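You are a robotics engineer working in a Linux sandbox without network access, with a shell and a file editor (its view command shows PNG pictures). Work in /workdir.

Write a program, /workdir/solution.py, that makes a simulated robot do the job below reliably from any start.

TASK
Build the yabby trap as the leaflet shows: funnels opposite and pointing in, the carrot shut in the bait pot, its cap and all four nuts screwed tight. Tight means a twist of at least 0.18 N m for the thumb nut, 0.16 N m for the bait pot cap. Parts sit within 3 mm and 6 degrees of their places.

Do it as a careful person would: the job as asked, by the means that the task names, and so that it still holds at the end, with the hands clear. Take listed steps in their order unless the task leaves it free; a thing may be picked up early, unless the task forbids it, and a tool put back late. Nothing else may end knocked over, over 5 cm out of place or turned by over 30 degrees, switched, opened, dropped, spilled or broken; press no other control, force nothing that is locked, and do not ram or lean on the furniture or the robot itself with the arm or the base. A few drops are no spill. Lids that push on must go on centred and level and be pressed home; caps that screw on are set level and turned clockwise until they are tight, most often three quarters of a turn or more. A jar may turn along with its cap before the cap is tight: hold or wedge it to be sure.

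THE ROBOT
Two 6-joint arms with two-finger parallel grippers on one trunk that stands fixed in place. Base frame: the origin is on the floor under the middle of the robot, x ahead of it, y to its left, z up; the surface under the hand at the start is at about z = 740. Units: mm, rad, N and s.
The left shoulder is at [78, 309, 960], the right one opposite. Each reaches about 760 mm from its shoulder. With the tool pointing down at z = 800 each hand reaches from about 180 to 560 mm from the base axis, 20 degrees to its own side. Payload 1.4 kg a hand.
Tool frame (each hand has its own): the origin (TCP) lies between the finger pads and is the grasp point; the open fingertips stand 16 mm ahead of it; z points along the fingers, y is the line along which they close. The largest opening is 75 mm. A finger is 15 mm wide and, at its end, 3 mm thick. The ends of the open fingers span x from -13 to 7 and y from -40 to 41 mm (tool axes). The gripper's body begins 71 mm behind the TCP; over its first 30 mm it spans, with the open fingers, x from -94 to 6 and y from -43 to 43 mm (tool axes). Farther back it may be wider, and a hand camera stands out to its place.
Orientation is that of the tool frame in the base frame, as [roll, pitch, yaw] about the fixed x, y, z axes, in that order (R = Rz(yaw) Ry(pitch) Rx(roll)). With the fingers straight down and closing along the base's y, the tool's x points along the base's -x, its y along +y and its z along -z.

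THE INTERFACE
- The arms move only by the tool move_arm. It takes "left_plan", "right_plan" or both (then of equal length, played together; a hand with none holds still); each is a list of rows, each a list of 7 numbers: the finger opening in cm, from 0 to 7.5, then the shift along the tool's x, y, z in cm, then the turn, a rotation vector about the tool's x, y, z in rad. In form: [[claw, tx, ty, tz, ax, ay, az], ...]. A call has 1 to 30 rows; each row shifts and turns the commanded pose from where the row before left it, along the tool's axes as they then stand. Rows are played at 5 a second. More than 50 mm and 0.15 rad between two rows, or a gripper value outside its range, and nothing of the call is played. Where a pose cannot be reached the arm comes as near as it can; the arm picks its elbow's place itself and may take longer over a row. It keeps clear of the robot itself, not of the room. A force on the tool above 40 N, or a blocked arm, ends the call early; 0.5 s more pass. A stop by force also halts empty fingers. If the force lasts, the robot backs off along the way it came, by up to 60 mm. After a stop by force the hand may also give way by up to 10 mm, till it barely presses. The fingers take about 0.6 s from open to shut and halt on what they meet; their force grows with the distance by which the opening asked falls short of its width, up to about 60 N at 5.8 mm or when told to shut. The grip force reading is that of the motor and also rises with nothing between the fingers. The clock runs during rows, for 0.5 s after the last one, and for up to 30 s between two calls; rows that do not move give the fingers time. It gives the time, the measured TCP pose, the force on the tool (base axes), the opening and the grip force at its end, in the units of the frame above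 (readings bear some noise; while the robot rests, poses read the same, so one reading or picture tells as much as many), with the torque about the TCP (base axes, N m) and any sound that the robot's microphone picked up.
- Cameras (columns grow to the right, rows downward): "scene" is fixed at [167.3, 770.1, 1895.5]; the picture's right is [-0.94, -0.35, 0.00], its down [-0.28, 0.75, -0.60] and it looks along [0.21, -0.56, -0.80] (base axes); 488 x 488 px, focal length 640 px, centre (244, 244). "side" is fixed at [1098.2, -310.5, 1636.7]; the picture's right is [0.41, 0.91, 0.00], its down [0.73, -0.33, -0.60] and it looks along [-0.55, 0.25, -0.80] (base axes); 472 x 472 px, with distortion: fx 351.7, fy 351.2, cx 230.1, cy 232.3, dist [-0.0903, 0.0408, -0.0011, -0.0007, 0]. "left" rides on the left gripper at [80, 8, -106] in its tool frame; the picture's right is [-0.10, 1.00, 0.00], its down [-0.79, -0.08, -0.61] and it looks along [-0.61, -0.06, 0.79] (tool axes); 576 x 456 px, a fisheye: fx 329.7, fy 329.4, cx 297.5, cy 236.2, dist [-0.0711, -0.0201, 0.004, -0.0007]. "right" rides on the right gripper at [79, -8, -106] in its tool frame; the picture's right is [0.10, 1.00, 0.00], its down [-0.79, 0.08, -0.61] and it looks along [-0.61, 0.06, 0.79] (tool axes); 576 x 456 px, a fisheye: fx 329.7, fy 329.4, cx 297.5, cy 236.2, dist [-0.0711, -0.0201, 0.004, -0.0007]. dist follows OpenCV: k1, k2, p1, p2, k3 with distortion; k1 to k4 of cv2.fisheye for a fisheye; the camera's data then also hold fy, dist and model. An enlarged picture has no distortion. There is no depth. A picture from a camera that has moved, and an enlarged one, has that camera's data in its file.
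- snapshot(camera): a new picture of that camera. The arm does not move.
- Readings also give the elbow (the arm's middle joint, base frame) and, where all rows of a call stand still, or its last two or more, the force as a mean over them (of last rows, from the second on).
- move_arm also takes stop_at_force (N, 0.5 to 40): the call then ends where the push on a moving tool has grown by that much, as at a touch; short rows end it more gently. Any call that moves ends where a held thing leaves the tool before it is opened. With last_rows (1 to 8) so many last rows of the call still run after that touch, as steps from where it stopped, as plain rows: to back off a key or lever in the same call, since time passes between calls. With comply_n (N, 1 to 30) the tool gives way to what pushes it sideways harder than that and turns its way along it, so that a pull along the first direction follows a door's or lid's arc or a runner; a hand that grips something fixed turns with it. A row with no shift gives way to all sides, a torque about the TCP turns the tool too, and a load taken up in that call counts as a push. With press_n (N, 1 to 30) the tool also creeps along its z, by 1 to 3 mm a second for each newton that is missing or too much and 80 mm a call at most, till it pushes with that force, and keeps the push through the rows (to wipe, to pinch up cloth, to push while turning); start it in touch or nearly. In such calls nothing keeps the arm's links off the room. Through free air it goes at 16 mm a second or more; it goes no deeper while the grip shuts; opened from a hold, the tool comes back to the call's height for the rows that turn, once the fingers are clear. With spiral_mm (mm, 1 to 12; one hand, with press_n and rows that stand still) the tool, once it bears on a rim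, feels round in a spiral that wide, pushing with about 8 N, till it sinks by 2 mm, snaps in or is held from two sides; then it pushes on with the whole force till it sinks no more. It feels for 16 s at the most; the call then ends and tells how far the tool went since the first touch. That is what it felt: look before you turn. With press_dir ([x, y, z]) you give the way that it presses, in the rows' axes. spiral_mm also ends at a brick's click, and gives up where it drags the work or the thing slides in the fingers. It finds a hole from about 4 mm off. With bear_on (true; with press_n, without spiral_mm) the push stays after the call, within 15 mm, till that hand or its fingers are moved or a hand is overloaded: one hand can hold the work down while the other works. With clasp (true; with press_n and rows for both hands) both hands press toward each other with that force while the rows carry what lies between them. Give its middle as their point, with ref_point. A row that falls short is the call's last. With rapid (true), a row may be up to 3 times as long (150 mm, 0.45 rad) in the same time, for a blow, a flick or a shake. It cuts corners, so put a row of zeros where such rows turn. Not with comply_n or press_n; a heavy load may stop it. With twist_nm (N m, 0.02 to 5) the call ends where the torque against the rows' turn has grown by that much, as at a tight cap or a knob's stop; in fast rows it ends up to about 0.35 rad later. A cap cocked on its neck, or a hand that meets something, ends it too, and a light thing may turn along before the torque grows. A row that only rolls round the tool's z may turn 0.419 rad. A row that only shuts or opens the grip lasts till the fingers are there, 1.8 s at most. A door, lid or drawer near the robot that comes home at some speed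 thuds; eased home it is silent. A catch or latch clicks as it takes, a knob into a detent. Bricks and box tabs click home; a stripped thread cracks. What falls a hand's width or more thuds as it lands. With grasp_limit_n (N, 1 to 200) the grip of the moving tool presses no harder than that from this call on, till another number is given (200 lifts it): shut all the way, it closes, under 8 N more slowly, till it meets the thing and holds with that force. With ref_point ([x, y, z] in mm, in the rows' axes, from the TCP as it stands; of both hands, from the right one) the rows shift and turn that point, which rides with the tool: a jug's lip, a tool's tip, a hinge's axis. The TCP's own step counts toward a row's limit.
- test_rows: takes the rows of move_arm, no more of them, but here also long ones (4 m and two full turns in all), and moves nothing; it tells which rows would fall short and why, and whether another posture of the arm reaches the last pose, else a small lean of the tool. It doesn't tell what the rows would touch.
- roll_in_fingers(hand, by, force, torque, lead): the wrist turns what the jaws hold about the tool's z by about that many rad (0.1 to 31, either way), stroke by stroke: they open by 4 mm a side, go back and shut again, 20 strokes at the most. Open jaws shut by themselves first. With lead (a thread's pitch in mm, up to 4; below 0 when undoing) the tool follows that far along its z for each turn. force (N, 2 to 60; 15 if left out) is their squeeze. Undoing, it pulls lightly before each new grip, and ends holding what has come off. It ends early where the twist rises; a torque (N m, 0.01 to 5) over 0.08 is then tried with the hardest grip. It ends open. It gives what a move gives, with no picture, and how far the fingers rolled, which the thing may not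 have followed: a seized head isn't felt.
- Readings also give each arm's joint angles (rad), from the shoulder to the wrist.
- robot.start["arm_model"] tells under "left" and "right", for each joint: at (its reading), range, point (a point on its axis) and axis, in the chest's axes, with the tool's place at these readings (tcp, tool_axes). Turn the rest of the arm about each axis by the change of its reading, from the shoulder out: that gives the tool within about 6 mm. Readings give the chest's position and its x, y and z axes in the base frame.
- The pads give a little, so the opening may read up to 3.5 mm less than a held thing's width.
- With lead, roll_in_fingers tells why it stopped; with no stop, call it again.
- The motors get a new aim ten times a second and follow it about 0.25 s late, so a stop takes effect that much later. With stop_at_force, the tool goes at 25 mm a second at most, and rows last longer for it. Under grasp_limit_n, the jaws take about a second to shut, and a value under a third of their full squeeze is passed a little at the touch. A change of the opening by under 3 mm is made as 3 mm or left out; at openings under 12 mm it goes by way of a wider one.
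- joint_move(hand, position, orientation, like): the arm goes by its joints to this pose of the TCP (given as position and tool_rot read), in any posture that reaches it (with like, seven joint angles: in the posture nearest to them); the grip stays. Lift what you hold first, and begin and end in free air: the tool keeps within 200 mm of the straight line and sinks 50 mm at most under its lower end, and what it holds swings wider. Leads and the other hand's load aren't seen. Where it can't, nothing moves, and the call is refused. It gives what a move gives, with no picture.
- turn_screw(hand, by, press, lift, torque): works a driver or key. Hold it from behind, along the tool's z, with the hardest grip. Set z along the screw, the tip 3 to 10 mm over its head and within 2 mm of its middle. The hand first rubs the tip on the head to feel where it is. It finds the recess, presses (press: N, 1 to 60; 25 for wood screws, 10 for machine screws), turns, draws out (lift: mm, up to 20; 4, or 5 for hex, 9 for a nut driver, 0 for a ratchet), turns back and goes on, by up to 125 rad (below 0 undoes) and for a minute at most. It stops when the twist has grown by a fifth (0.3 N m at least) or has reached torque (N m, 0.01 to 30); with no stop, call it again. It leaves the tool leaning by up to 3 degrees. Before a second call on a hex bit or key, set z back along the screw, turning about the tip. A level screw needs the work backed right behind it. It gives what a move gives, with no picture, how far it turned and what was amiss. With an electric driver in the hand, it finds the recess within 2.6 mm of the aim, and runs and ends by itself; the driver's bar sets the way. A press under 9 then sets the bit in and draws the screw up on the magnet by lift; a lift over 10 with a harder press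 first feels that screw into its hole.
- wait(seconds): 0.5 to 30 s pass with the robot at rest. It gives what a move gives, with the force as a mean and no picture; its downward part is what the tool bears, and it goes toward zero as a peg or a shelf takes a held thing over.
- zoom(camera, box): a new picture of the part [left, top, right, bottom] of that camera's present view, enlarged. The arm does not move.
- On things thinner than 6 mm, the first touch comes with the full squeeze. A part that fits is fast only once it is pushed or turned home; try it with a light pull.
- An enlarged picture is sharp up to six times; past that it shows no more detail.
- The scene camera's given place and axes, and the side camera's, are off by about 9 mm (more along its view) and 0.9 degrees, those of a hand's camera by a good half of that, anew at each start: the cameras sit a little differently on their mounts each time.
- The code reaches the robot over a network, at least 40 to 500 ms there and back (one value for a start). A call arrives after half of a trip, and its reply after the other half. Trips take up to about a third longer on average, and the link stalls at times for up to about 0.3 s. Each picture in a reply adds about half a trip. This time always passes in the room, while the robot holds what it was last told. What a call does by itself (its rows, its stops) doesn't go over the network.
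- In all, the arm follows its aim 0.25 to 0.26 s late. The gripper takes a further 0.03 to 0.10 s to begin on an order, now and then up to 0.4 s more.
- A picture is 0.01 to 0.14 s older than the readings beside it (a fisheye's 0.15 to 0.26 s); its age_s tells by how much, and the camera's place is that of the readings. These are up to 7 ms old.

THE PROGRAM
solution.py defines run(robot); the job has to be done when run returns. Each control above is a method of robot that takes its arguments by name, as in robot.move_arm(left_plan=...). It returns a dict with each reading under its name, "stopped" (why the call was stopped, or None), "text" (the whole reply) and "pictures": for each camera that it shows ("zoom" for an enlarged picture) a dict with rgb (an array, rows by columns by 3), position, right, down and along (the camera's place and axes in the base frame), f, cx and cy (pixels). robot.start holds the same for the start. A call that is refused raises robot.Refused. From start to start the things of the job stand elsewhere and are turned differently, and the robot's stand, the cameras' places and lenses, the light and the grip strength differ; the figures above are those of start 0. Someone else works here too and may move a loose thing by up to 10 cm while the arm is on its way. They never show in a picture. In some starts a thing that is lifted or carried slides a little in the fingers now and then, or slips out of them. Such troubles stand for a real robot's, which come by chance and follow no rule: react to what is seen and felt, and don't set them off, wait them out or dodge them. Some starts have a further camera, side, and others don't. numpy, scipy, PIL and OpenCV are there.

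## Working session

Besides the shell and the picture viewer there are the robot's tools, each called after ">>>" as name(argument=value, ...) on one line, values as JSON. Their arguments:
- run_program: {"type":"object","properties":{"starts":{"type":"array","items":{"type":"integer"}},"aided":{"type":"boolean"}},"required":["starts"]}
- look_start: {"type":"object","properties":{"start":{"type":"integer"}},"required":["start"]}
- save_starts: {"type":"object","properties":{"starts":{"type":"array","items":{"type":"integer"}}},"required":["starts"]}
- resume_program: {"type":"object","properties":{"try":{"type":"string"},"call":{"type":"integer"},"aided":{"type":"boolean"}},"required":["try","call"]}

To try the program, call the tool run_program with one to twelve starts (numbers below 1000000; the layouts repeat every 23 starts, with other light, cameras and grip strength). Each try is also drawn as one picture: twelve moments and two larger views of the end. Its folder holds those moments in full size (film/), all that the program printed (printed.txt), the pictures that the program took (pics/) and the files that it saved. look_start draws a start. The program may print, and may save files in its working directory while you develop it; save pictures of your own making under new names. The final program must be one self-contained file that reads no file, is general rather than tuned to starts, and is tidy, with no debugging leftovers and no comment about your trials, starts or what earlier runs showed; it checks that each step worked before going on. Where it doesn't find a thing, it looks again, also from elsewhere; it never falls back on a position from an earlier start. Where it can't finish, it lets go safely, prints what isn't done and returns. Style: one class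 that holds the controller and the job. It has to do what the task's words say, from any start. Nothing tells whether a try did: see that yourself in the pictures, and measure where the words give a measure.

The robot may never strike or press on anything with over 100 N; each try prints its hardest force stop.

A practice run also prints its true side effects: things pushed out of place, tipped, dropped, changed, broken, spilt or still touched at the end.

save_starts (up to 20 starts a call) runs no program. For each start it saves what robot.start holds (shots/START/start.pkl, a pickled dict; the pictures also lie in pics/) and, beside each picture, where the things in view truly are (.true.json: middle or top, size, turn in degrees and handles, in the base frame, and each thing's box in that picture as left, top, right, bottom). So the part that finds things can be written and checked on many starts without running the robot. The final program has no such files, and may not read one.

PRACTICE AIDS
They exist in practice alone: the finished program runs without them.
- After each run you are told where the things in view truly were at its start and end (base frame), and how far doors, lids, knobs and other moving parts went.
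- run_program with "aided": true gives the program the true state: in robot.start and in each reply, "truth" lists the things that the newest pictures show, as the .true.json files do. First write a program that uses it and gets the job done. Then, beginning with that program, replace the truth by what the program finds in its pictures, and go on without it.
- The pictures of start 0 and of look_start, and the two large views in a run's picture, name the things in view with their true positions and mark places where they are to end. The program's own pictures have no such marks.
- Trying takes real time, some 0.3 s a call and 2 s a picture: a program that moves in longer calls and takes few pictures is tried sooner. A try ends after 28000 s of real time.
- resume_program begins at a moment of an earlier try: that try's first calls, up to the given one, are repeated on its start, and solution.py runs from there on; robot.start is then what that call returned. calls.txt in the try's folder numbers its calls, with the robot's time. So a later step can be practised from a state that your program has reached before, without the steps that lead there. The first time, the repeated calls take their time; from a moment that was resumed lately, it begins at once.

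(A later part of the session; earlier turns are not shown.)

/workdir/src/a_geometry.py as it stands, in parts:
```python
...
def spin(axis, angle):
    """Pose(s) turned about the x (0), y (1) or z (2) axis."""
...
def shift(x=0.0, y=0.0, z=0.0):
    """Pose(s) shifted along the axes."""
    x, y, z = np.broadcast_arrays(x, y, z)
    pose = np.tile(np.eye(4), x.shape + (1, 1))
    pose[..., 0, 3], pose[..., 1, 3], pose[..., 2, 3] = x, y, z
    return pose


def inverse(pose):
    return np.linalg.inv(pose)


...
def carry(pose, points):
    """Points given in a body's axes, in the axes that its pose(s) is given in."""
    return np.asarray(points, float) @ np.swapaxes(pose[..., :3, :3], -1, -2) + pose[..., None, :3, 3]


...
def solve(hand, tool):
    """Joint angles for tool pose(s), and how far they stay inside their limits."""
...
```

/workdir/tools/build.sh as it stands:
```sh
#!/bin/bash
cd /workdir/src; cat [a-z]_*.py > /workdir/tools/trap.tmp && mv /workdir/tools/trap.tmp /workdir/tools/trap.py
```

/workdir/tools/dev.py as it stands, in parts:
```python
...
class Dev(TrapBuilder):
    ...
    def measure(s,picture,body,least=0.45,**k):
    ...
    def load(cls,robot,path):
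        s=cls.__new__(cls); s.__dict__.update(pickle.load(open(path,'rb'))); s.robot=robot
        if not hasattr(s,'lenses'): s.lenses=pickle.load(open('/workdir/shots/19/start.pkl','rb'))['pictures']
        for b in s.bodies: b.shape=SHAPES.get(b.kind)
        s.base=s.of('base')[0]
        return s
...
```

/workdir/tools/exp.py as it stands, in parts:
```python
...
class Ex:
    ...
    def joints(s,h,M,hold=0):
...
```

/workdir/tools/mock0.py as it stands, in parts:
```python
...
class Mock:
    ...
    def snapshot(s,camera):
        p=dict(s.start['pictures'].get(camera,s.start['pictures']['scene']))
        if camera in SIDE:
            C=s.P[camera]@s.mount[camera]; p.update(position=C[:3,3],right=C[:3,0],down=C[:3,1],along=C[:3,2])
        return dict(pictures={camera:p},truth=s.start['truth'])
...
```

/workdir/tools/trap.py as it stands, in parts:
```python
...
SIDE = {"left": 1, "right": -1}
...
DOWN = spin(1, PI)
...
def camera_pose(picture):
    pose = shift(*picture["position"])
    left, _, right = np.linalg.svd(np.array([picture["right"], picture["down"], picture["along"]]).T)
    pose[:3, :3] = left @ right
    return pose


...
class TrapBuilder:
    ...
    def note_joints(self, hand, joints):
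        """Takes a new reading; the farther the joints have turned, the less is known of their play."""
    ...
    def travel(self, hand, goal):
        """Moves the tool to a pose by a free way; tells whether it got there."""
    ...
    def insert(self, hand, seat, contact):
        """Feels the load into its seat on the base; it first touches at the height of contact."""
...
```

```bash
cd /workdir; cat solution.py; cat v/layouts.txt; ls runs; ls shots/0 shots/0/pics; cat shots/0/pics/*scene*.true.json | head -c 3000; cat tools/mock0.py tools/mosaic.py tools/vf.py
```

```text
import sys; sys.path.insert(0,'/workdir/tools')
from dev import *
def run(robot):
    np.set_printoptions(precision=1)
    s=Dev.load(robot,'/workdir/runs/025_start19/nuton.pkl'); base=s.base; s.nfit=0; h='right'; a=s.arms[h]; nut=a.load
    s.of('rim')[0].done=True
    corner=max(CORNERS,key=lambda c:(s.pose(base)@c)[0,3]-(s.pose(base)@c)[1,3])
    s.rebase(nut,base,corner@shift(z=(inverse(s.pose(base))@s.pose(nut))[2,3]),[1e-4]*3+[.3,.3,2]); a.load=None
    s.screw(h,nut,1.0,11.5)
    s.save('tight'); s.truth(nut)
    for i in range(8):
        s.call('move_arm',right_plan=[[0,0,0,0,0,0,.015]]*2); s.show(h,'more q6 %.3f'%a.joints[5]); s.truth(nut)
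    s.truth(base)
--- 0
   yabby trap base [(588, -44, -91)]
   corner post [(363, 331, -104), (613, 405, -123), (481, 392, -119), (535, 365, -114)]
   mesh wall [(550, 136, 4), (546, 190, 4)]
   funnel wall [(541, 253, 4), (537, 307, 4)]
   carrot chunk [(399, -448, 129)]
   top rim [(716, -431, -1)]
   thumb nut [(566, -226, -148), (497, -278, -42), (361, 4, -156), (508, -442, -153)]
   bait pot cap [(364, -307, -96)]
--- 1
   yabby trap base [(571, 102, -82)]
   corner post [(348, 592, -88), (309, 486, -111), (482, 614, -59), (510, 537, -80)]
   mesh wall [(502, 292, 3), (500, 346, 3)]
   funnel wall [(496, 409, 3), (494, 463, 3)]
   carrot chunk [(639, -403, -81)]
   top rim [(585, -207, -81)]
   thumb nut [(310, -175, -104), (558, -501, 53), (329, -18, 48), (318, 119, 136)]
   bait pot cap [(382, -145, -89)]
--- 2
   yabby trap base [(610, 52, -97)]
   corner post [(351, 443, -120), (391, 382, -98), (443, 519, -52), (661, 483, -82)]
   mesh wall [(556, 237, 4), (552, 291, 4)]
   funnel wall [(548, 354, 4), (544, 407, 4)]
   carrot chunk [(493, -367, 157)]
   top rim [(740, -278, -17)]
   thumb nut [(504, -247, 36), (368, -115, 107), (248, -197, 43), (517, -525, 108)]
   bait pot cap [(365, -267, -46)]
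--- 3
   yabby trap base [(423, 211, -93)]
   corner post [(316, 569, -85), (360, 636, -127), (549, 694, -83), (365, 535, -79)]
   mesh wall [(509, 383, -1), (510, 437, -1)]
   funnel wall [(511, 501, -1), (512, 555, -1)]
   carrot chunk [(453, -284, 124)]
   top rim [(725, -97, -15)]
   thumb nut [(320, -119, 15), (652, 108, -66), (314, -5, -105), (506, -56, -143)]
   bait pot cap [(650, -304, 5)]
--- 4
   yabby trap base [(606, -49, -89)]
   corner post [(521, 467, -111), (418, 389, -115), (670, 317, -111), (479, 369, -51)]
   mesh wall [(494, 129, -1), (495, 183, -1)]
   funnel wall [(497, 246, -1), (498, 300, -1)]
   carrot chunk [(533, -380, 58)]
   top rim [(771, -362, -178)]
   thumb nut [(478, -237, -108), (343, -131, -6), (427, -232, 114), (457, -523, 138)]
   bait pot cap [(394, -373, 146)]
--- 5
   yabby trap base [(602, 49, -96)]
   corner post [(605, 546, -99), (452, 489, -122), (675, 458, -99), (665, 374, -88)]
   mesh wall [(485, 238, 1), (484, 292, 1)]
   funnel wall [(482, 355, 1), (481, 409, 1)]
   carrot chunk [(407, -459, -143)]
   top rim [(632, -261, -99)]
   thumb nut [(354, -55, -68), (275, -283, 133), (328, -266, -25), (420, -136, 14)]
   bait pot cap [(550, -496, 33)]
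--- 6
   yabby trap base [(583, 15, -91)]
   corner post [(438, 491, -123), (422, 372, -116), (485, 441, -64), (414, 280, -55)]
   mesh wall [(565, 194, 0), (565, 248, 0)]
   funnel wall [(566, 311, 0), (566, 365, 0)]
   carrot chunk [(538, -314, 155)]
   top rim [(719, -310, -97)]
   thumb nut [(334, -155, -2), (417, -84, 126), (323, -413, 98), (378, -310, 19)]
   bait pot cap [(392, -546, -72)]
--- 7
   yabby trap base [(573, 49, -97)]
   corner post [(593, 548, -85), (398, 469, -81), (463, 466, -130), (528, 506, -104)]
   mesh wall [(519, 238, -4), (523, 292, -4)]
   funnel wall [(527, 355, -4), (531, 409, -4)]
   carrot chunk [(584, -427, 130)]
   top rim [(663, -255, -89)]
   thumb nut [(420, -177, 24), (379, 56, -157), (272, -194, 66), (384, -335, 134)]
   bait pot cap [(468, -329, 106)]
--- 8
   yabby trap base [(570, 112, -91)]
   corner post [(354, 558, -113), (416, 526, -131), (663, 607, -75), (573, 527, -58)]
   mesh wall [(552, 291, -3), (555, 345, -3)]
   funnel wall [(558, 408, -3), (561, 462, -3)]
   carrot chunk [(435, -298, 106)]
   top rim [(677, -171, -96)]
   thumb nut [(405, -93, -32), (487, -459, 125), (351, -255, 115), (384, -346, -76)]
   bait pot cap [(329, -63, 61)]
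--- 9
   yabby trap base [(500, 213, -91)]
   corner post [(473, 721, -109), (308, 600, -127), (619, 690, -72), (355, 481, -108)]
   mesh wall [(529, 382, 0), (529, 436, 0)]
   funnel wall [(529, 499, 0), (528, 553, 0)]
   carrot chunk [(619, -342, 176)]
   top rim [(594, -134, 103)]
   thumb nut [(277, -70, 116), (338, 207, 115), (361, -115, -118), (327, -318, -157)]
   bait pot cap [(369, -229, -146)]
--- 10
   yabby trap base [(573, -42, -95)]
   corner post [(413, 367, -79), (397, 314, -84), (485, 381, -126), (595, 385, -102)]
   mesh wall [(567, 139, 4), (563, 192, 4)]
   funnel wall [(558, 255, 4), (554, 309, 4)]
   carrot chunk [(289, -198, 18)]
   top rim [(645, -330, -1)]
   thumb nut [(468, -232, -70), (365, 7, -90), (402, -223, 99), (530, -572, 79)]
   bait pot cap [(445, -491, -138)]
--- 11
   yabby trap base [(638, 105, -87)]
   corner post [(407, 534, -88), (488, 553, -84), (636, 560, -110), (486, 501, -91)]
   mesh wall [(472, 279, -3), (475, 333, -3)]
   funnel wall [(478, 396, -3), (481, 450, -3)]
   carrot chunk [(382, -206, 148)]
   top rim [(664, -214, -93)]
   thumb nut [(436, 88, 17), (281, -305, 141), (406, -118, 120), (370, -7, -115)]
   bait pot cap [(456, -192, -9)]
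--- 12
   yabby trap base [(595, 47, -87)]
   corner post [(477, 559, -112), (438, 489, -117), (647, 523, -84), (488, 488, -78)]
   mesh wall [(539, 244, -1), (540, 298, -1)]
   funnel wall [(541, 361, -1), (542, 415, -1)]
   carrot chunk [(467, -436, -132)]
   top rim [(639, -243, -87)]
   thumb nut [(334, 70, 157), (382, -42, -56), (456, -313, -88), (676, -420, -136)]
   bait pot cap [(381, -199, 55)]
--- 13
   yabby trap base [(625, -40, -91)]
   corner post [(374, 296, -114), (451, 365, -69), (624, 432, -53), (426, 267, -96)]
   mesh wall [(558, 136, -4), (562, 190, -4)]
   funnel wall [(566, 253, -4), (570, 307, -4)]
   carrot chunk [(506, -543, 135)]
   top rim [(787, -336, -175)]
   thumb nut [(455, -197, 114), (268, -473, 98), (608, -228, -92), (529, -419, 44)]
   bait pot cap [(348, -354, 60)]
--- 14
   yabby trap base [(598, 34, -89)]
   corner post [(466, 547, -55), (582, 475, -66), (412, 468, -114), (631, 460, -75)]
   mesh wall [(471, 221, 2), (469, 275, 2)]
   funnel wall [(467, 338, 2), (466, 392, 2)]
   carrot chunk [(462, -173, 79)]
   top rim [(729, -283, 92)]
   thumb nut [(330, 79, -158), (479, -457, -176), (330, -112, 55), (309, -347, -88)]
   bait pot cap [(463, -390, 44)]
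--- 15
   yabby trap base [(577, 19, -179)]
   corner post [(317, 465, -103), (535, 454, -89), (501, 503, -56), (470, 409, -109)]
   mesh wall [(484, 192, 1), (483, 246, 1)]
   funnel wall [(483, 309, 1), (482, 363, 1)]
   carrot chunk [(403, -247, 166)]
   top rim [(656, -276, -82)]
   thumb nut [(476, -260, -11), (441, -412, -95), (372, 76, -11), (333, 3, 24)]
   bait pot cap [(371, -425, 8)]
--- 16
   yabby trap base [(623, -22, -84)]
   corner post [(618, 429, -73), (374, 409, -99), (569, 480, -84), (427, 431, -77)]
   mesh wall [(557, 175, 12), (546, 227, 12)]
   funnel wall [(532, 289, 12), (521, 342, 12)]
   carrot chunk [(476, -499, -89)]
   top rim [(669, -311, 180)]
   thumb nut [(334, 80, 10), (626, -583, 155), (501, -255, -56), (418, -22, 1)]
   bait pot cap [(370, -159, -62)]
--- 17
   yabby trap base [(623, 7, -94)]
   corner post [(401, 452, -91), (397, 364, -87), (695, 431, -71), (505, 430, -80)]
   mesh wall [(571, 186, 1), (570, 240, 1)]
   funnel wall [(568, 303, 1), (566, 357, 1)]
   carrot chunk [(530, -482, 138)]
   top rim [(694, -273, -88)]
   thumb nut [(522, -304, 92), (396, 50, 177), (442, -32, 167), (721, -493, 38)]
   bait pot cap [(381, -341, 58)]
--- 18
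   yabby trap base [(574, 14, 0)]
   corner post [(349, 446, -53), (369, 356, -103), (476, 471, -99), (445, 404, -111)]
   mesh wall [(502, 183, -2), (504, 237, -2)]
   funnel wall [(506, 300, -2), (508, 354, -2)]
   carrot chunk [(377, -276, -135)]
   top rim [(672, -319, 90)]
   thumb nut [(382, 121, 137), (536, -542, -77), (469, -167, 158), (324, -303, -114)]
   bait pot cap [(390, -388, 136)]
--- 19
   yabby trap base [(301, 7, -177)]
   corner post [(362, 451, -102), (420, 386, -99), (465, 511, -89), (354, 334, -70)]
   mesh wall [(556, 143, 2), (554, 197, 2)]
   funnel wall [(551, 260, 2), (550, 314, 2)]
   carrot chunk [(428, -336, -105)]
   top rim [(767, -253, -5)]
   thumb nut [(344, -422, 110), (302, -204, 41), (543, -369, -108), (521, -574, -37)]
   bait pot cap [(497, -134, -16)]
--- 20
   yabby trap base [(571, 62, -91)]
   corner post [(361, 490, -93), (465, 454, -118), (501, 533, -77), (543, 500, -81)]
   mesh wall [(544, 233, 3), (541, 287, 3)]
   funnel wall [(537, 350, 3), (534, 404, 3)]
   carrot chunk [(397, -197, -119)]
   top rim [(700, -314, 85)]
   thumb nut [(351, 115, -100), (401, -365, -52), (374, -53, -54), (518, -393, -145)]
   bait pot cap [(435, -273, 136)]
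--- 21
   yabby trap base [(620, 104, -85)]
   corner post [(346, 433, -123), (606, 524, -110), (650, 548, -99), (513, 546, -84)]
   mesh wall [(526, 285, -3), (529, 339, -3)]
   funnel wall [(533, 402, -3), (536, 456, -3)]
   carrot chunk [(386, -242, 101)]
   top rim [(673, -229, -93)]
   thumb nut [(380, -143, -170), (300, -89, 6), (522, -410, 60), (351, -317, -88)]
   bait pot cap [(410, -21, 92)]
--- 22
   yabby trap base [(411, 402, -41)]
   corner post [(-20, 568, -61), (40, 547, -61), (-25, 627, -81), (94, 700, -63)]
   mesh wall [(254, 525, 44), (216, 564, 44)]
   funnel wall [(172, 610, 44), (135, 648, 44)]
   carrot chunk [(391, -82, 70)]
   top rim [(592, 165, -48)]
   thumb nut [(279, 213, -79), (273, 121, 49), (476, 44, 28), (247, 161, 159)]
   bait pot cap [(665, -51, 80)]
--- 23
   yabby trap base [(588, -44, -91)]
   corner post [(363, 331, -104), (613, 405, -123), (481, 392, -119), (535, 365, -114)]
   mesh wall [(550, 136, 4), (546, 190, 4)]
   funnel wall [(541, 253, 4), (537, 307, 4)]
   carrot chunk [(399, -448, 129)]
   top rim [(716, -431, -1)]
   thumb nut [(566, -226, -148), (497, -278, -42), (361, 4, -156), (508, -442, -153)]
   bait pot cap [(364, -307, -96)]
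--- 24
   yabby trap base [(571, 102, -82)]
   corner post [(348, 592, -88), (309, 486, -111), (482, 614, -59), (510, 537, -80)]
   mesh wall [(502, 292, 3), (500, 346, 3)]
   funnel wall [(497, 409, 3), (494, 463, 3)]
   carrot chunk [(639, -403, -81)]
   top rim [(585, -208, -81)]
   thumb nut [(310, -175, -104), (558, -501, 53), (329, -18, 48), (318, 119, 136)]
   bait pot cap [(382, -145, -89)]
--- 25
   yabby trap base [(610, 52, -97)]
   corner post [(351, 443, -120), (391, 382, -98), (443, 519, -52), (661, 483, -82)]
   mesh wall [(556, 237, 4), (552, 291, 4)]
   funnel wall [(548, 354, 4), (544, 407, 4)]
   carrot chunk [(493, -367, 157)]
   top rim [(740, -278, -17)]
   thumb nut [(504, -247, 36), (368, -115, 107), (248, -197, 43), (517, -525, 108)]
   bait pot cap [(365, -267, -46)]
003_start9
004_start0
005_start19
006_start0
007_start19
008_start1
008_start2
008_start5
009_start19
010_start19
011_start19
012_start19
013_start19
014_start19
015_start19
016_start19
017_start19
018_start19
019_start19
020_start19
021_start19
022_start19
023_start19
024_start19
025_start19
026_start19
027_start19
shots/0:
pics
start.pkl

shots/0/pics:
000_left.json
000_left.png
000_left.true.json
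000_right.json
000_right.png
000_right.true.json
000_scene.json
000_scene.png
000_scene.true.json
000_side.json
000_side.png
000_side.true.json
{"time_s": 0.0, "things": [{"name": "yabby trap base", "centre": [588.0, -44.0, 811.0], "size": [254.0, 254.0, 142.0], "yaw": -91.0, "tilt": 0, "foot_top_z": [740.0, 882.0], "box": [117, 137, 265, 286]}, {"name": "corner post", "centre": [363.0, 331.0, 796.0], "size": [22.0, 22.0, 112.0], "yaw": -104.0, "tilt": 0, "foot_top_z": [740.0, 852.0]}, {"name": "mesh wall", "centre": [550.0, 136.0, 800.0], "size": [210.0, 4.0, 105.0], "yaw": 4.0, "tilt": 2, "foot_top_z": [748.0, 853.0], "box": [124, 253, 227, 304]}, {"name": "corner post", "centre": [613.0, 405.0, 796.0], "size": [22.0, 22.0, 112.0], "yaw": -123.0, "tilt": 0, "foot_top_z": [740.0, 852.0], "box": [72, 365, 101, 406]}, {"name": "mesh wall", "centre": [546.0, 190.0, 800.0], "size": [210.0, 4.0, 105.0], "yaw": 4.0, "tilt": 2, "foot_top_z": [748.0, 853.0], "box": [114, 275, 218, 318]}, {"name": "corner post", "centre": [481.0, 392.0, 796.0], "size": [22.0, 22.0, 112.0], "yaw": -119.0, "tilt": 0, "foot_top_z": [740.0, 852.0], "box": [144, 386, 168, 422]}, {"name": "funnel wall", "centre": [541.0, 253.0, 800.0], "size": [210.0, 22.0, 105.0], "yaw": 4.0, "tilt": 2, "foot_top_z": [747.0, 853.0], "box": [103, 297, 191, 343]}, {"name": "corner post", "centre": [535.0, 365.0, 796.0], "size": [22.0, 22.0, 112.0], "yaw": -114.0, "tilt": 0, "foot_top_z": [740.0, 852.0], "box": [122, 359, 145, 400]}, {"name": "funnel wall", "centre": [537.0, 307.0, 800.0], "size": [210.0, 22.0, 105.0], "yaw": 4.0, "tilt": 2, "foot_top_z": [747.0, 853.0], "box": [92, 321, 178, 362]}, {"name": "carrot chunk", "centre": [399.0, -448.0, 764.0], "size": [30.0, 30.0, 49.0], "yaw": 129.0, "tilt": 0, "foot_top_z":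 [740.0, 789.0], "box": [317, 113, 329, 122]}, {"name": "top rim", "centre": [716.0, -431.0, 764.0], "size": [250.0, 250.0, 49.0], "yaw": -1.0, "tilt": 0, "foot_top_z": [740.0, 789.0], "box": [142, 67, 264, 150]}, {"name": "thumb nut", "centre": [566.0, -226.0, 746.0], "size": [26.0, 26.0, 13.0], "yaw": -148.0, "tilt": 0, "foot_top_z": [740.0, 753.0], "box": [225, 167, 236, 178]}, {"name": "thumb nut", "centre": [497.0, -278.0, 746.0], "size": [26.0, 26.0, 13.0], "yaw": -42.0, "tilt": 0, "foot_top_z": [740.0, 753.0], "box": [259, 159, 270, 170]}, {"name": "thumb nut", "centre": [361.0, 4.0, 746.0], "size": [26.0, 26.0, 13.0], "yaw": -156.0, "tilt": 0, "foot_top_z": [740.0, 753.0], "box": [276, 263, 289, 275]}, {"name": "thumb nut", "centre": [508.0, -442.0, 746.0], "size": [26.0, 26.0, 13.0], "yaw": -153.0, "tilt": 0, "foot_top_z": [740.0, 753.0], "box": [275, 116, 286, 126]}, {"name": "bait pot cap", "centre": [364.0, -307.0, 752.0], "size": [52.0, 52.0, 25.0], "yaw": -96.0, "tilt": 0, "foot_top_z": [740.0, 765.0], "box": [309, 158, 331, 180]}]}"""tiny kinematic stand-in to catch python errors"""
import sys,pickle,json; sys.path.insert(0,'/workdir/tools')
from dev import *
class Mock:
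    class Refused(Exception): pass
    def __init__(s,n):
        s.start=pickle.load(open(f'/workdir/shots/{n}/start.pkl','rb'))
        T=[]
        for c in ('scene','side','left','right'):
            try:
                for t in json.load(open(f'/workdir/shots/{n}/pics/000_{c}.true.json'))['things']:
                    if not any(u['name']==t['name'] and u['centre']==t['centre'] for u in T): T.append(t)
            except FileNotFoundError: pass
        s.start['truth']=T; s.r=dict(s.start); s.P={}
        for h in SIDE:
            r,p,y=s.r[h+'_tool_rot']; s.P[h]=shift(*s.r[h+'_position'])@spin(2,y)@spin(1,p)@spin(0,r)
        s.mount={h:inverse(s.P[h])@camera_pose(s.start['pictures'][h]) for h in SIDE}; s.width=None
    def rep(s):
        for h in SIDE:
            a=s.P[h]; s.r[h+'_position']=a[:3,3].tolist(); s.r[h+'_tool_rot']=[math.atan2(a[2,1],a[2,2]),-math.asin(a[2,0]),heading(a)]
        s.r['stopped']=None; s.r['text']=''; return dict(s.r)
    def move_arm(s,left_plan=None,right_plan=None,**k):
        for h,pl in (('left',left_plan),('right',right_plan)):
            for r in pl or []:
                s.P[h]=s.P[h]@motion(np.r_[r[4:],np.array(r[1:4])*10]); s.r[h+'_finger_gap']=r[0]*10 or s.width or 0; s.r['time']+=.2
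        s.r['time']+=.5; return s.rep()
    def joint_move(s,hand,position,orientation,**k):
        s.P[hand]=shift(*position)@spin(2,orientation[2])@spin(1,orientation[1])@spin(0,orientation[0]); return s.rep()
    def roll_in_fingers(s,**k): return s.rep()
    def wait(s,**k): return s.rep()
    def snapshot(s,camera):
        p=dict(s.start['pictures'].get(camera,s.start['pictures']['scene']))
        if camera in SIDE:
            C=s.P[camera]@s.mount[camera]; p.update(position=C[:3,3],right=C[:3,0],down=C[:3,1],along=C[:3,2])
        return dict(pictures={camera:p},truth=s.start['truth'])
    def zoom(s,camera,box): return dict(pictures=dict(zoom=s.snapshot(camera)['pictures'][camera]))
def patch():
    Dev.dump=False; Dev.quiet=True
    def measure(s,picture,body,least=0.45,**k):
        pose=s.relation(s.cameras[picture['camera']],body)[0]
        return SimpleNamespace(pose=pose,match=1,surprise=0,points=100)
    Dev.measure=measure; Dev.save=lambda s,n='':None
    og=Dev.grip; ot=Dev.take
    def take(s,part,ch): s.robot.width=ch.hold.width; return ot(s,part,ch)
    def grip(s,h,claw,*a,**k):
        r=og(s,h,claw,*a,**k)
        if claw==0: s.arms[h].gap=s.robot.r[h+'_finger_gap']=s.robot.width
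        return r
    Dev.grip=grip; Dev.take=take
    ol=Dev.load.__func__
    def load(cls,robot,path):
        s=ol(cls,robot,path)
        for h,a in s.arms.items(): robot.P[h]=links(h,a.aim)[6]
        return s
    Dev.load=classmethod(load)
if __name__=='__main__':
    patch(); import runpy
    runpy.run_path('/workdir/solution.py')['run'](Mock(int(sys.argv[1])))
import sys,glob
from PIL import Image,ImageDraw
def mosaic(fs,out,cols=3,size=576):
    rows=(len(fs)+cols-1)//cols
    W=Image.new('RGB',(cols*size,rows*size))
    for k,f in enumerate(fs):
        im=(Image.open(f) if isinstance(f,str) else Image.fromarray(f)).convert('RGB'); s=size/max(im.size)
        im=im.resize((int(im.size[0]*s),int(im.size[1]*s)),Image.LANCZOS)
        ImageDraw.Draw(im).text((3,3),f.split('/')[-1] if isinstance(f,str) else str(k),fill=(255,0,255))
        W.paste(im,((k%cols)*size,(k//cols)*size))
    W.save(out)
if __name__=='__main__':
    mosaic(sys.argv[3:],'/workdir/v/z.png',int(sys.argv[1]),int(sys.argv[2]))
from dev import *
from mosaic import mosaic
run=sys.argv[1]; ims=[]
for n in sys.argv[4:]:
    d=load_fit(run,n); im=overlay(d['pic'],d['fit'],1); cv2.putText(im,n+' '+d['kind']+(' %.2f'%d['fit'].match if d['fit'] else ''),(20,20),0,.6,(0,0,255),2); ims.append(im)
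mosaic(ims,'/workdir/v/z.png',int(sys.argv[2]),int(sys.argv[3]))
```

View /workdir/start0/pics/000_scene.png

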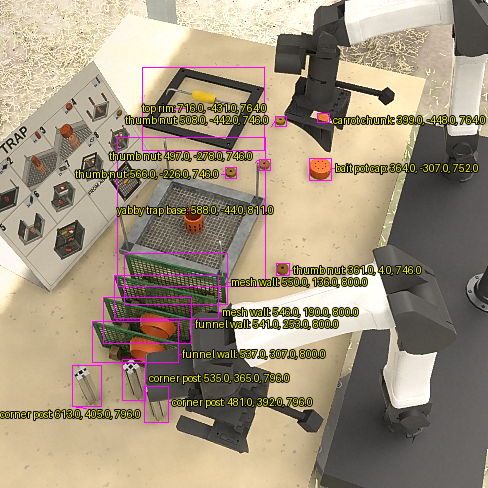

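```bash
cd /workdir; python3 - <<'E'
import json,glob,collections
c=collections.Counter()
for f in glob.glob('shots/*/pics/*.true.json'):
    for t in json.load(open(f))['things']: c[t['name']]+=1
print(c)
E
python3 tools/mosaic.py 4 400 $(for n in 0 1 2 3 4 5 9 13 16 19 21 22; do echo shots/$n/pics/000_scene.png; done); cp v/z.png v/a.png; python3 tools/mosaic.py 4 400 $(for n in 0 3 5 13 19 22; do echo shots/$n/pics/000_left.png shots/$n/pics/000_right.png; done)
```

```text
Counter({'corner post': 416, 'thumb nut': 416, 'mesh wall': 208, 'funnel wall': 208, 'yabby trap base': 104, 'carrot chunk': 104, 'top rim': 104, 'bait pot cap': 104})
```

View /workdir/v/a.png

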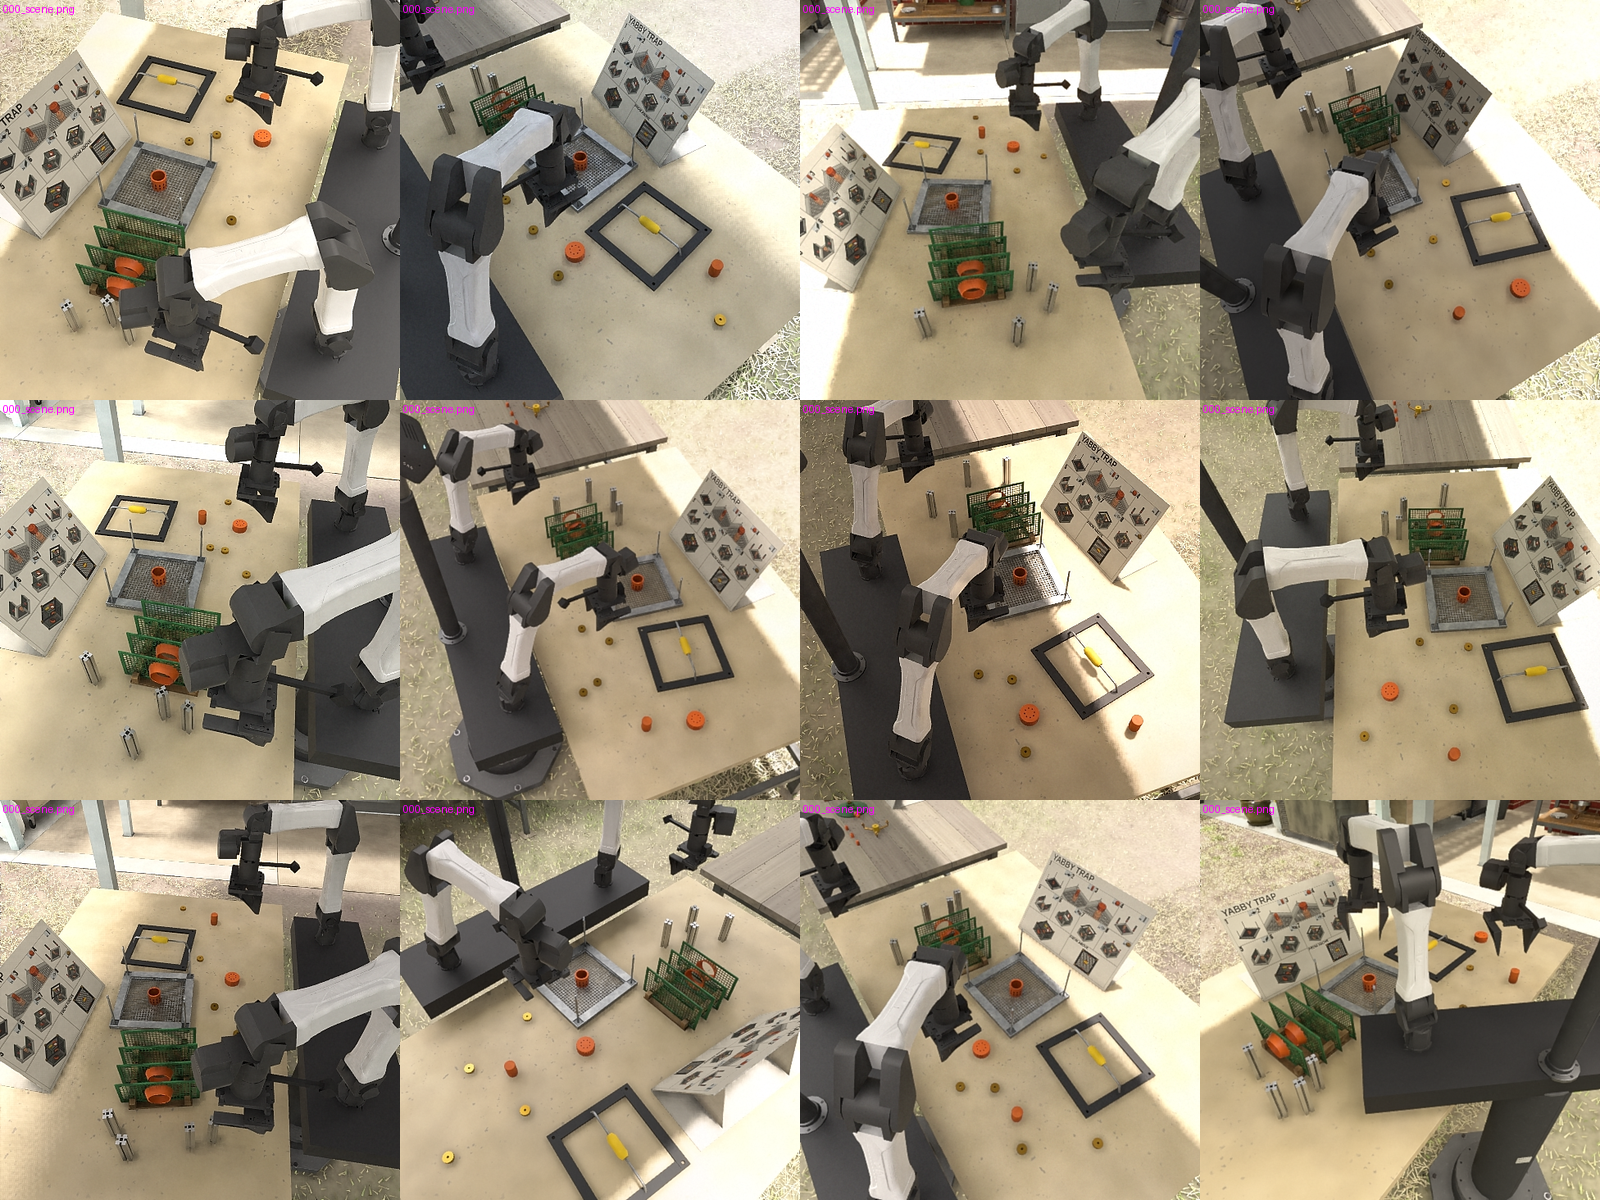

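View /workdir/v/z.png

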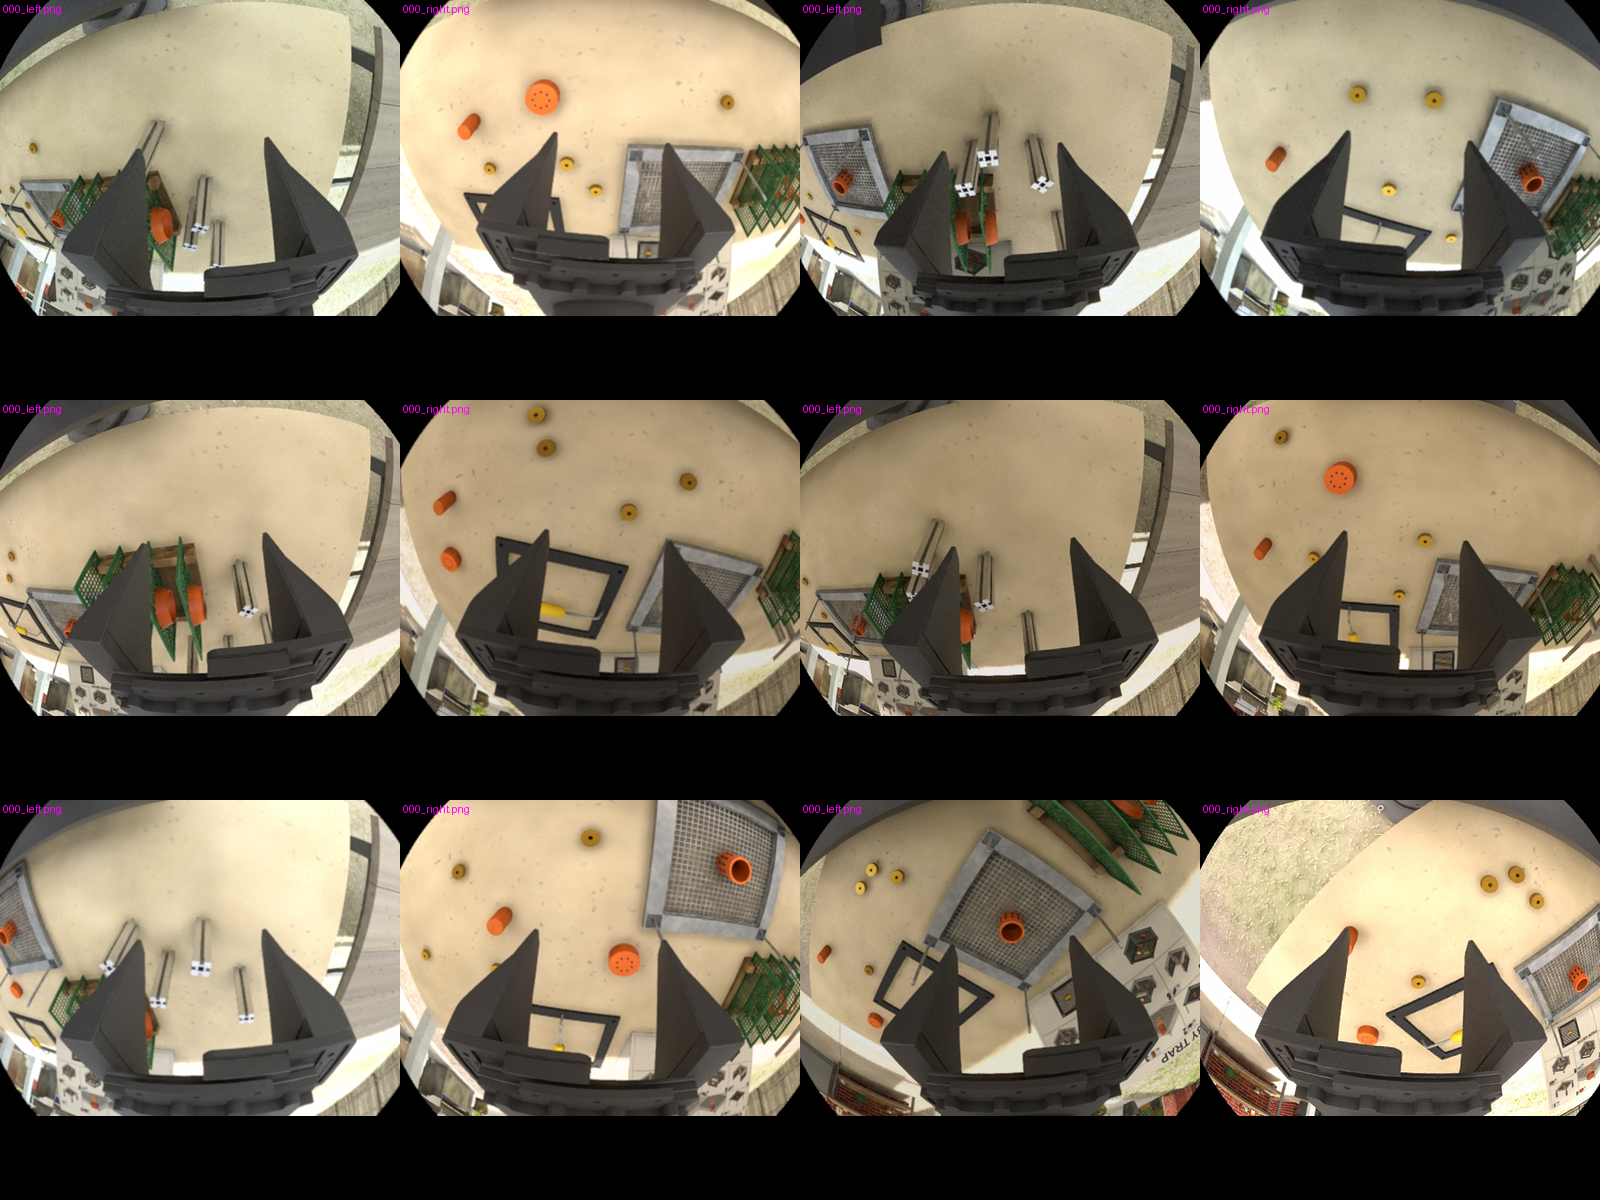

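```bash
cd /workdir; tools/build.sh; cat > /tmp/t.py <<'E'
import sys; sys.path.insert(0,'/workdir/tools')
from dev import *
for p,r,z in ((0.1,190,1030),(0.15,200,1050),(0.2,220,1060),(0.3,250,1100),(0.6,330,1120),(0.65,330,1150),(0.7,380,1150),(0.7,400,1100),(0.5,330,1120)):
    T=shift(60,300)@shift(r,0,z)@spin(1,-p)@DOWN
    q,m=solve('left',T); print(p,r,z,q,m,'cam',carry(T,[(80,8,-106)])[0])
E
python3 /tmp/t.py; cat tools/pr.sh
```

```text
0.1 190 1030 [-0.   -0.21  1.8   1.45  1.57 -0.  ] 0.08330513836198405 cam [ 159.82  308.   1127.48]
0.15 200 1050 [-0.   -0.2   1.71  1.48  1.57 -0.  ] 0.05113089282457395 cam [ 165.06  308.   1142.85]
0.2 220 1060 [-0.   -0.16  1.63  1.47  1.57 -0.  ] 0.06711324016630704 cam [ 180.54  308.   1147.99]
0.3 250 1100 [-0.   -0.08  1.4   1.52  1.57 -0.  ] 0.012186933623018259 cam [ 202.25  308.   1177.62]
0.6 330 1120 [-0.   -0.04  1.36  1.22  1.57 -0.  ] 0.3121621842429625 cam [ 264.12  308.   1162.31]
0.65 330 1150 [-0.   -0.03  1.23  1.29  1.57 -0.  ] 0.24763246052940735 cam [ 262.16  308.   1185.97]
0.7 380 1150 [-0.    0.11  1.11  1.22  1.57 -0.  ] 0.3183278862067618 cam [ 310.53  308.   1179.54]
0.7 400 1100 [-0.    0.09  1.36  0.99  1.57 -0.  ] 0.5442186855181397 cam [ 330.53  308.   1129.54]
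0.5 330 1120 [-0.    0.06  1.21  1.37  1.57 -0.  ] 0.17091880387511837 cam [ 268.97  308.   1174.67]
#!/bin/bash
# print the newest run's printed.txt
d=$(ls -d /workdir/runs/* | tail -1); echo $d; grep -v "${2:-^$}" $d/printed.txt | cut -c1-${1:-190}
```

```bash
cd /workdir; cat > solution.py <<'E'
import sys; sys.path.insert(0,'/workdir/tools')
from dev import *
def run(robot):
    s=Dev(robot); s.dump=False; out=[]
    for h in SIDE: s.measure(dict(robot.start['pictures'][h],camera=h),s.arms[h].tool)
    def shot(c):
        r=robot.snapshot(camera=c); p=dict(r['pictures'][c],camera=c)
        if c in SIDE: s.note_joints(c, solve(c, camera_pose(p) @ inverse(s.arms[c].mount))[0])
        out.append(dict(pic=p,truth=r['truth'],eye=s.pose(s.cameras[c]),joints={h:(a.joints.copy(),a.way.copy()) for h,a in s.arms.items()}))
    def pose(h,b,far): return shift(60,300*SIDE[h])@spin(2,b*SIDE[h])@(shift(320,0,1130)@spin(1,-.7) if far else shift(180,0,1030)@spin(1,-.2))@DOWN
    s.travel('right',pose('right',.8,1))
    for h in SIDE:
        for b,far in ((0,0),(-.7,0),(-.7,1),(0,1),(.7,1),(.7,0),(1.3,0),(1.3,1))[:8 if h=='left' else 6]:
            if not s.travel(h,pose(h,b,far)): print('no way',h,b,far); continue
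            shot(h)
    shot('scene')
    pickle.dump(out,open('survey.pkl','wb')); print(s.reply['time'])
E
cd /tmp && mkdir -p mk && cd mk && python3 /workdir/tools/mock0.py 0
```

```text
39.50000000000002
```

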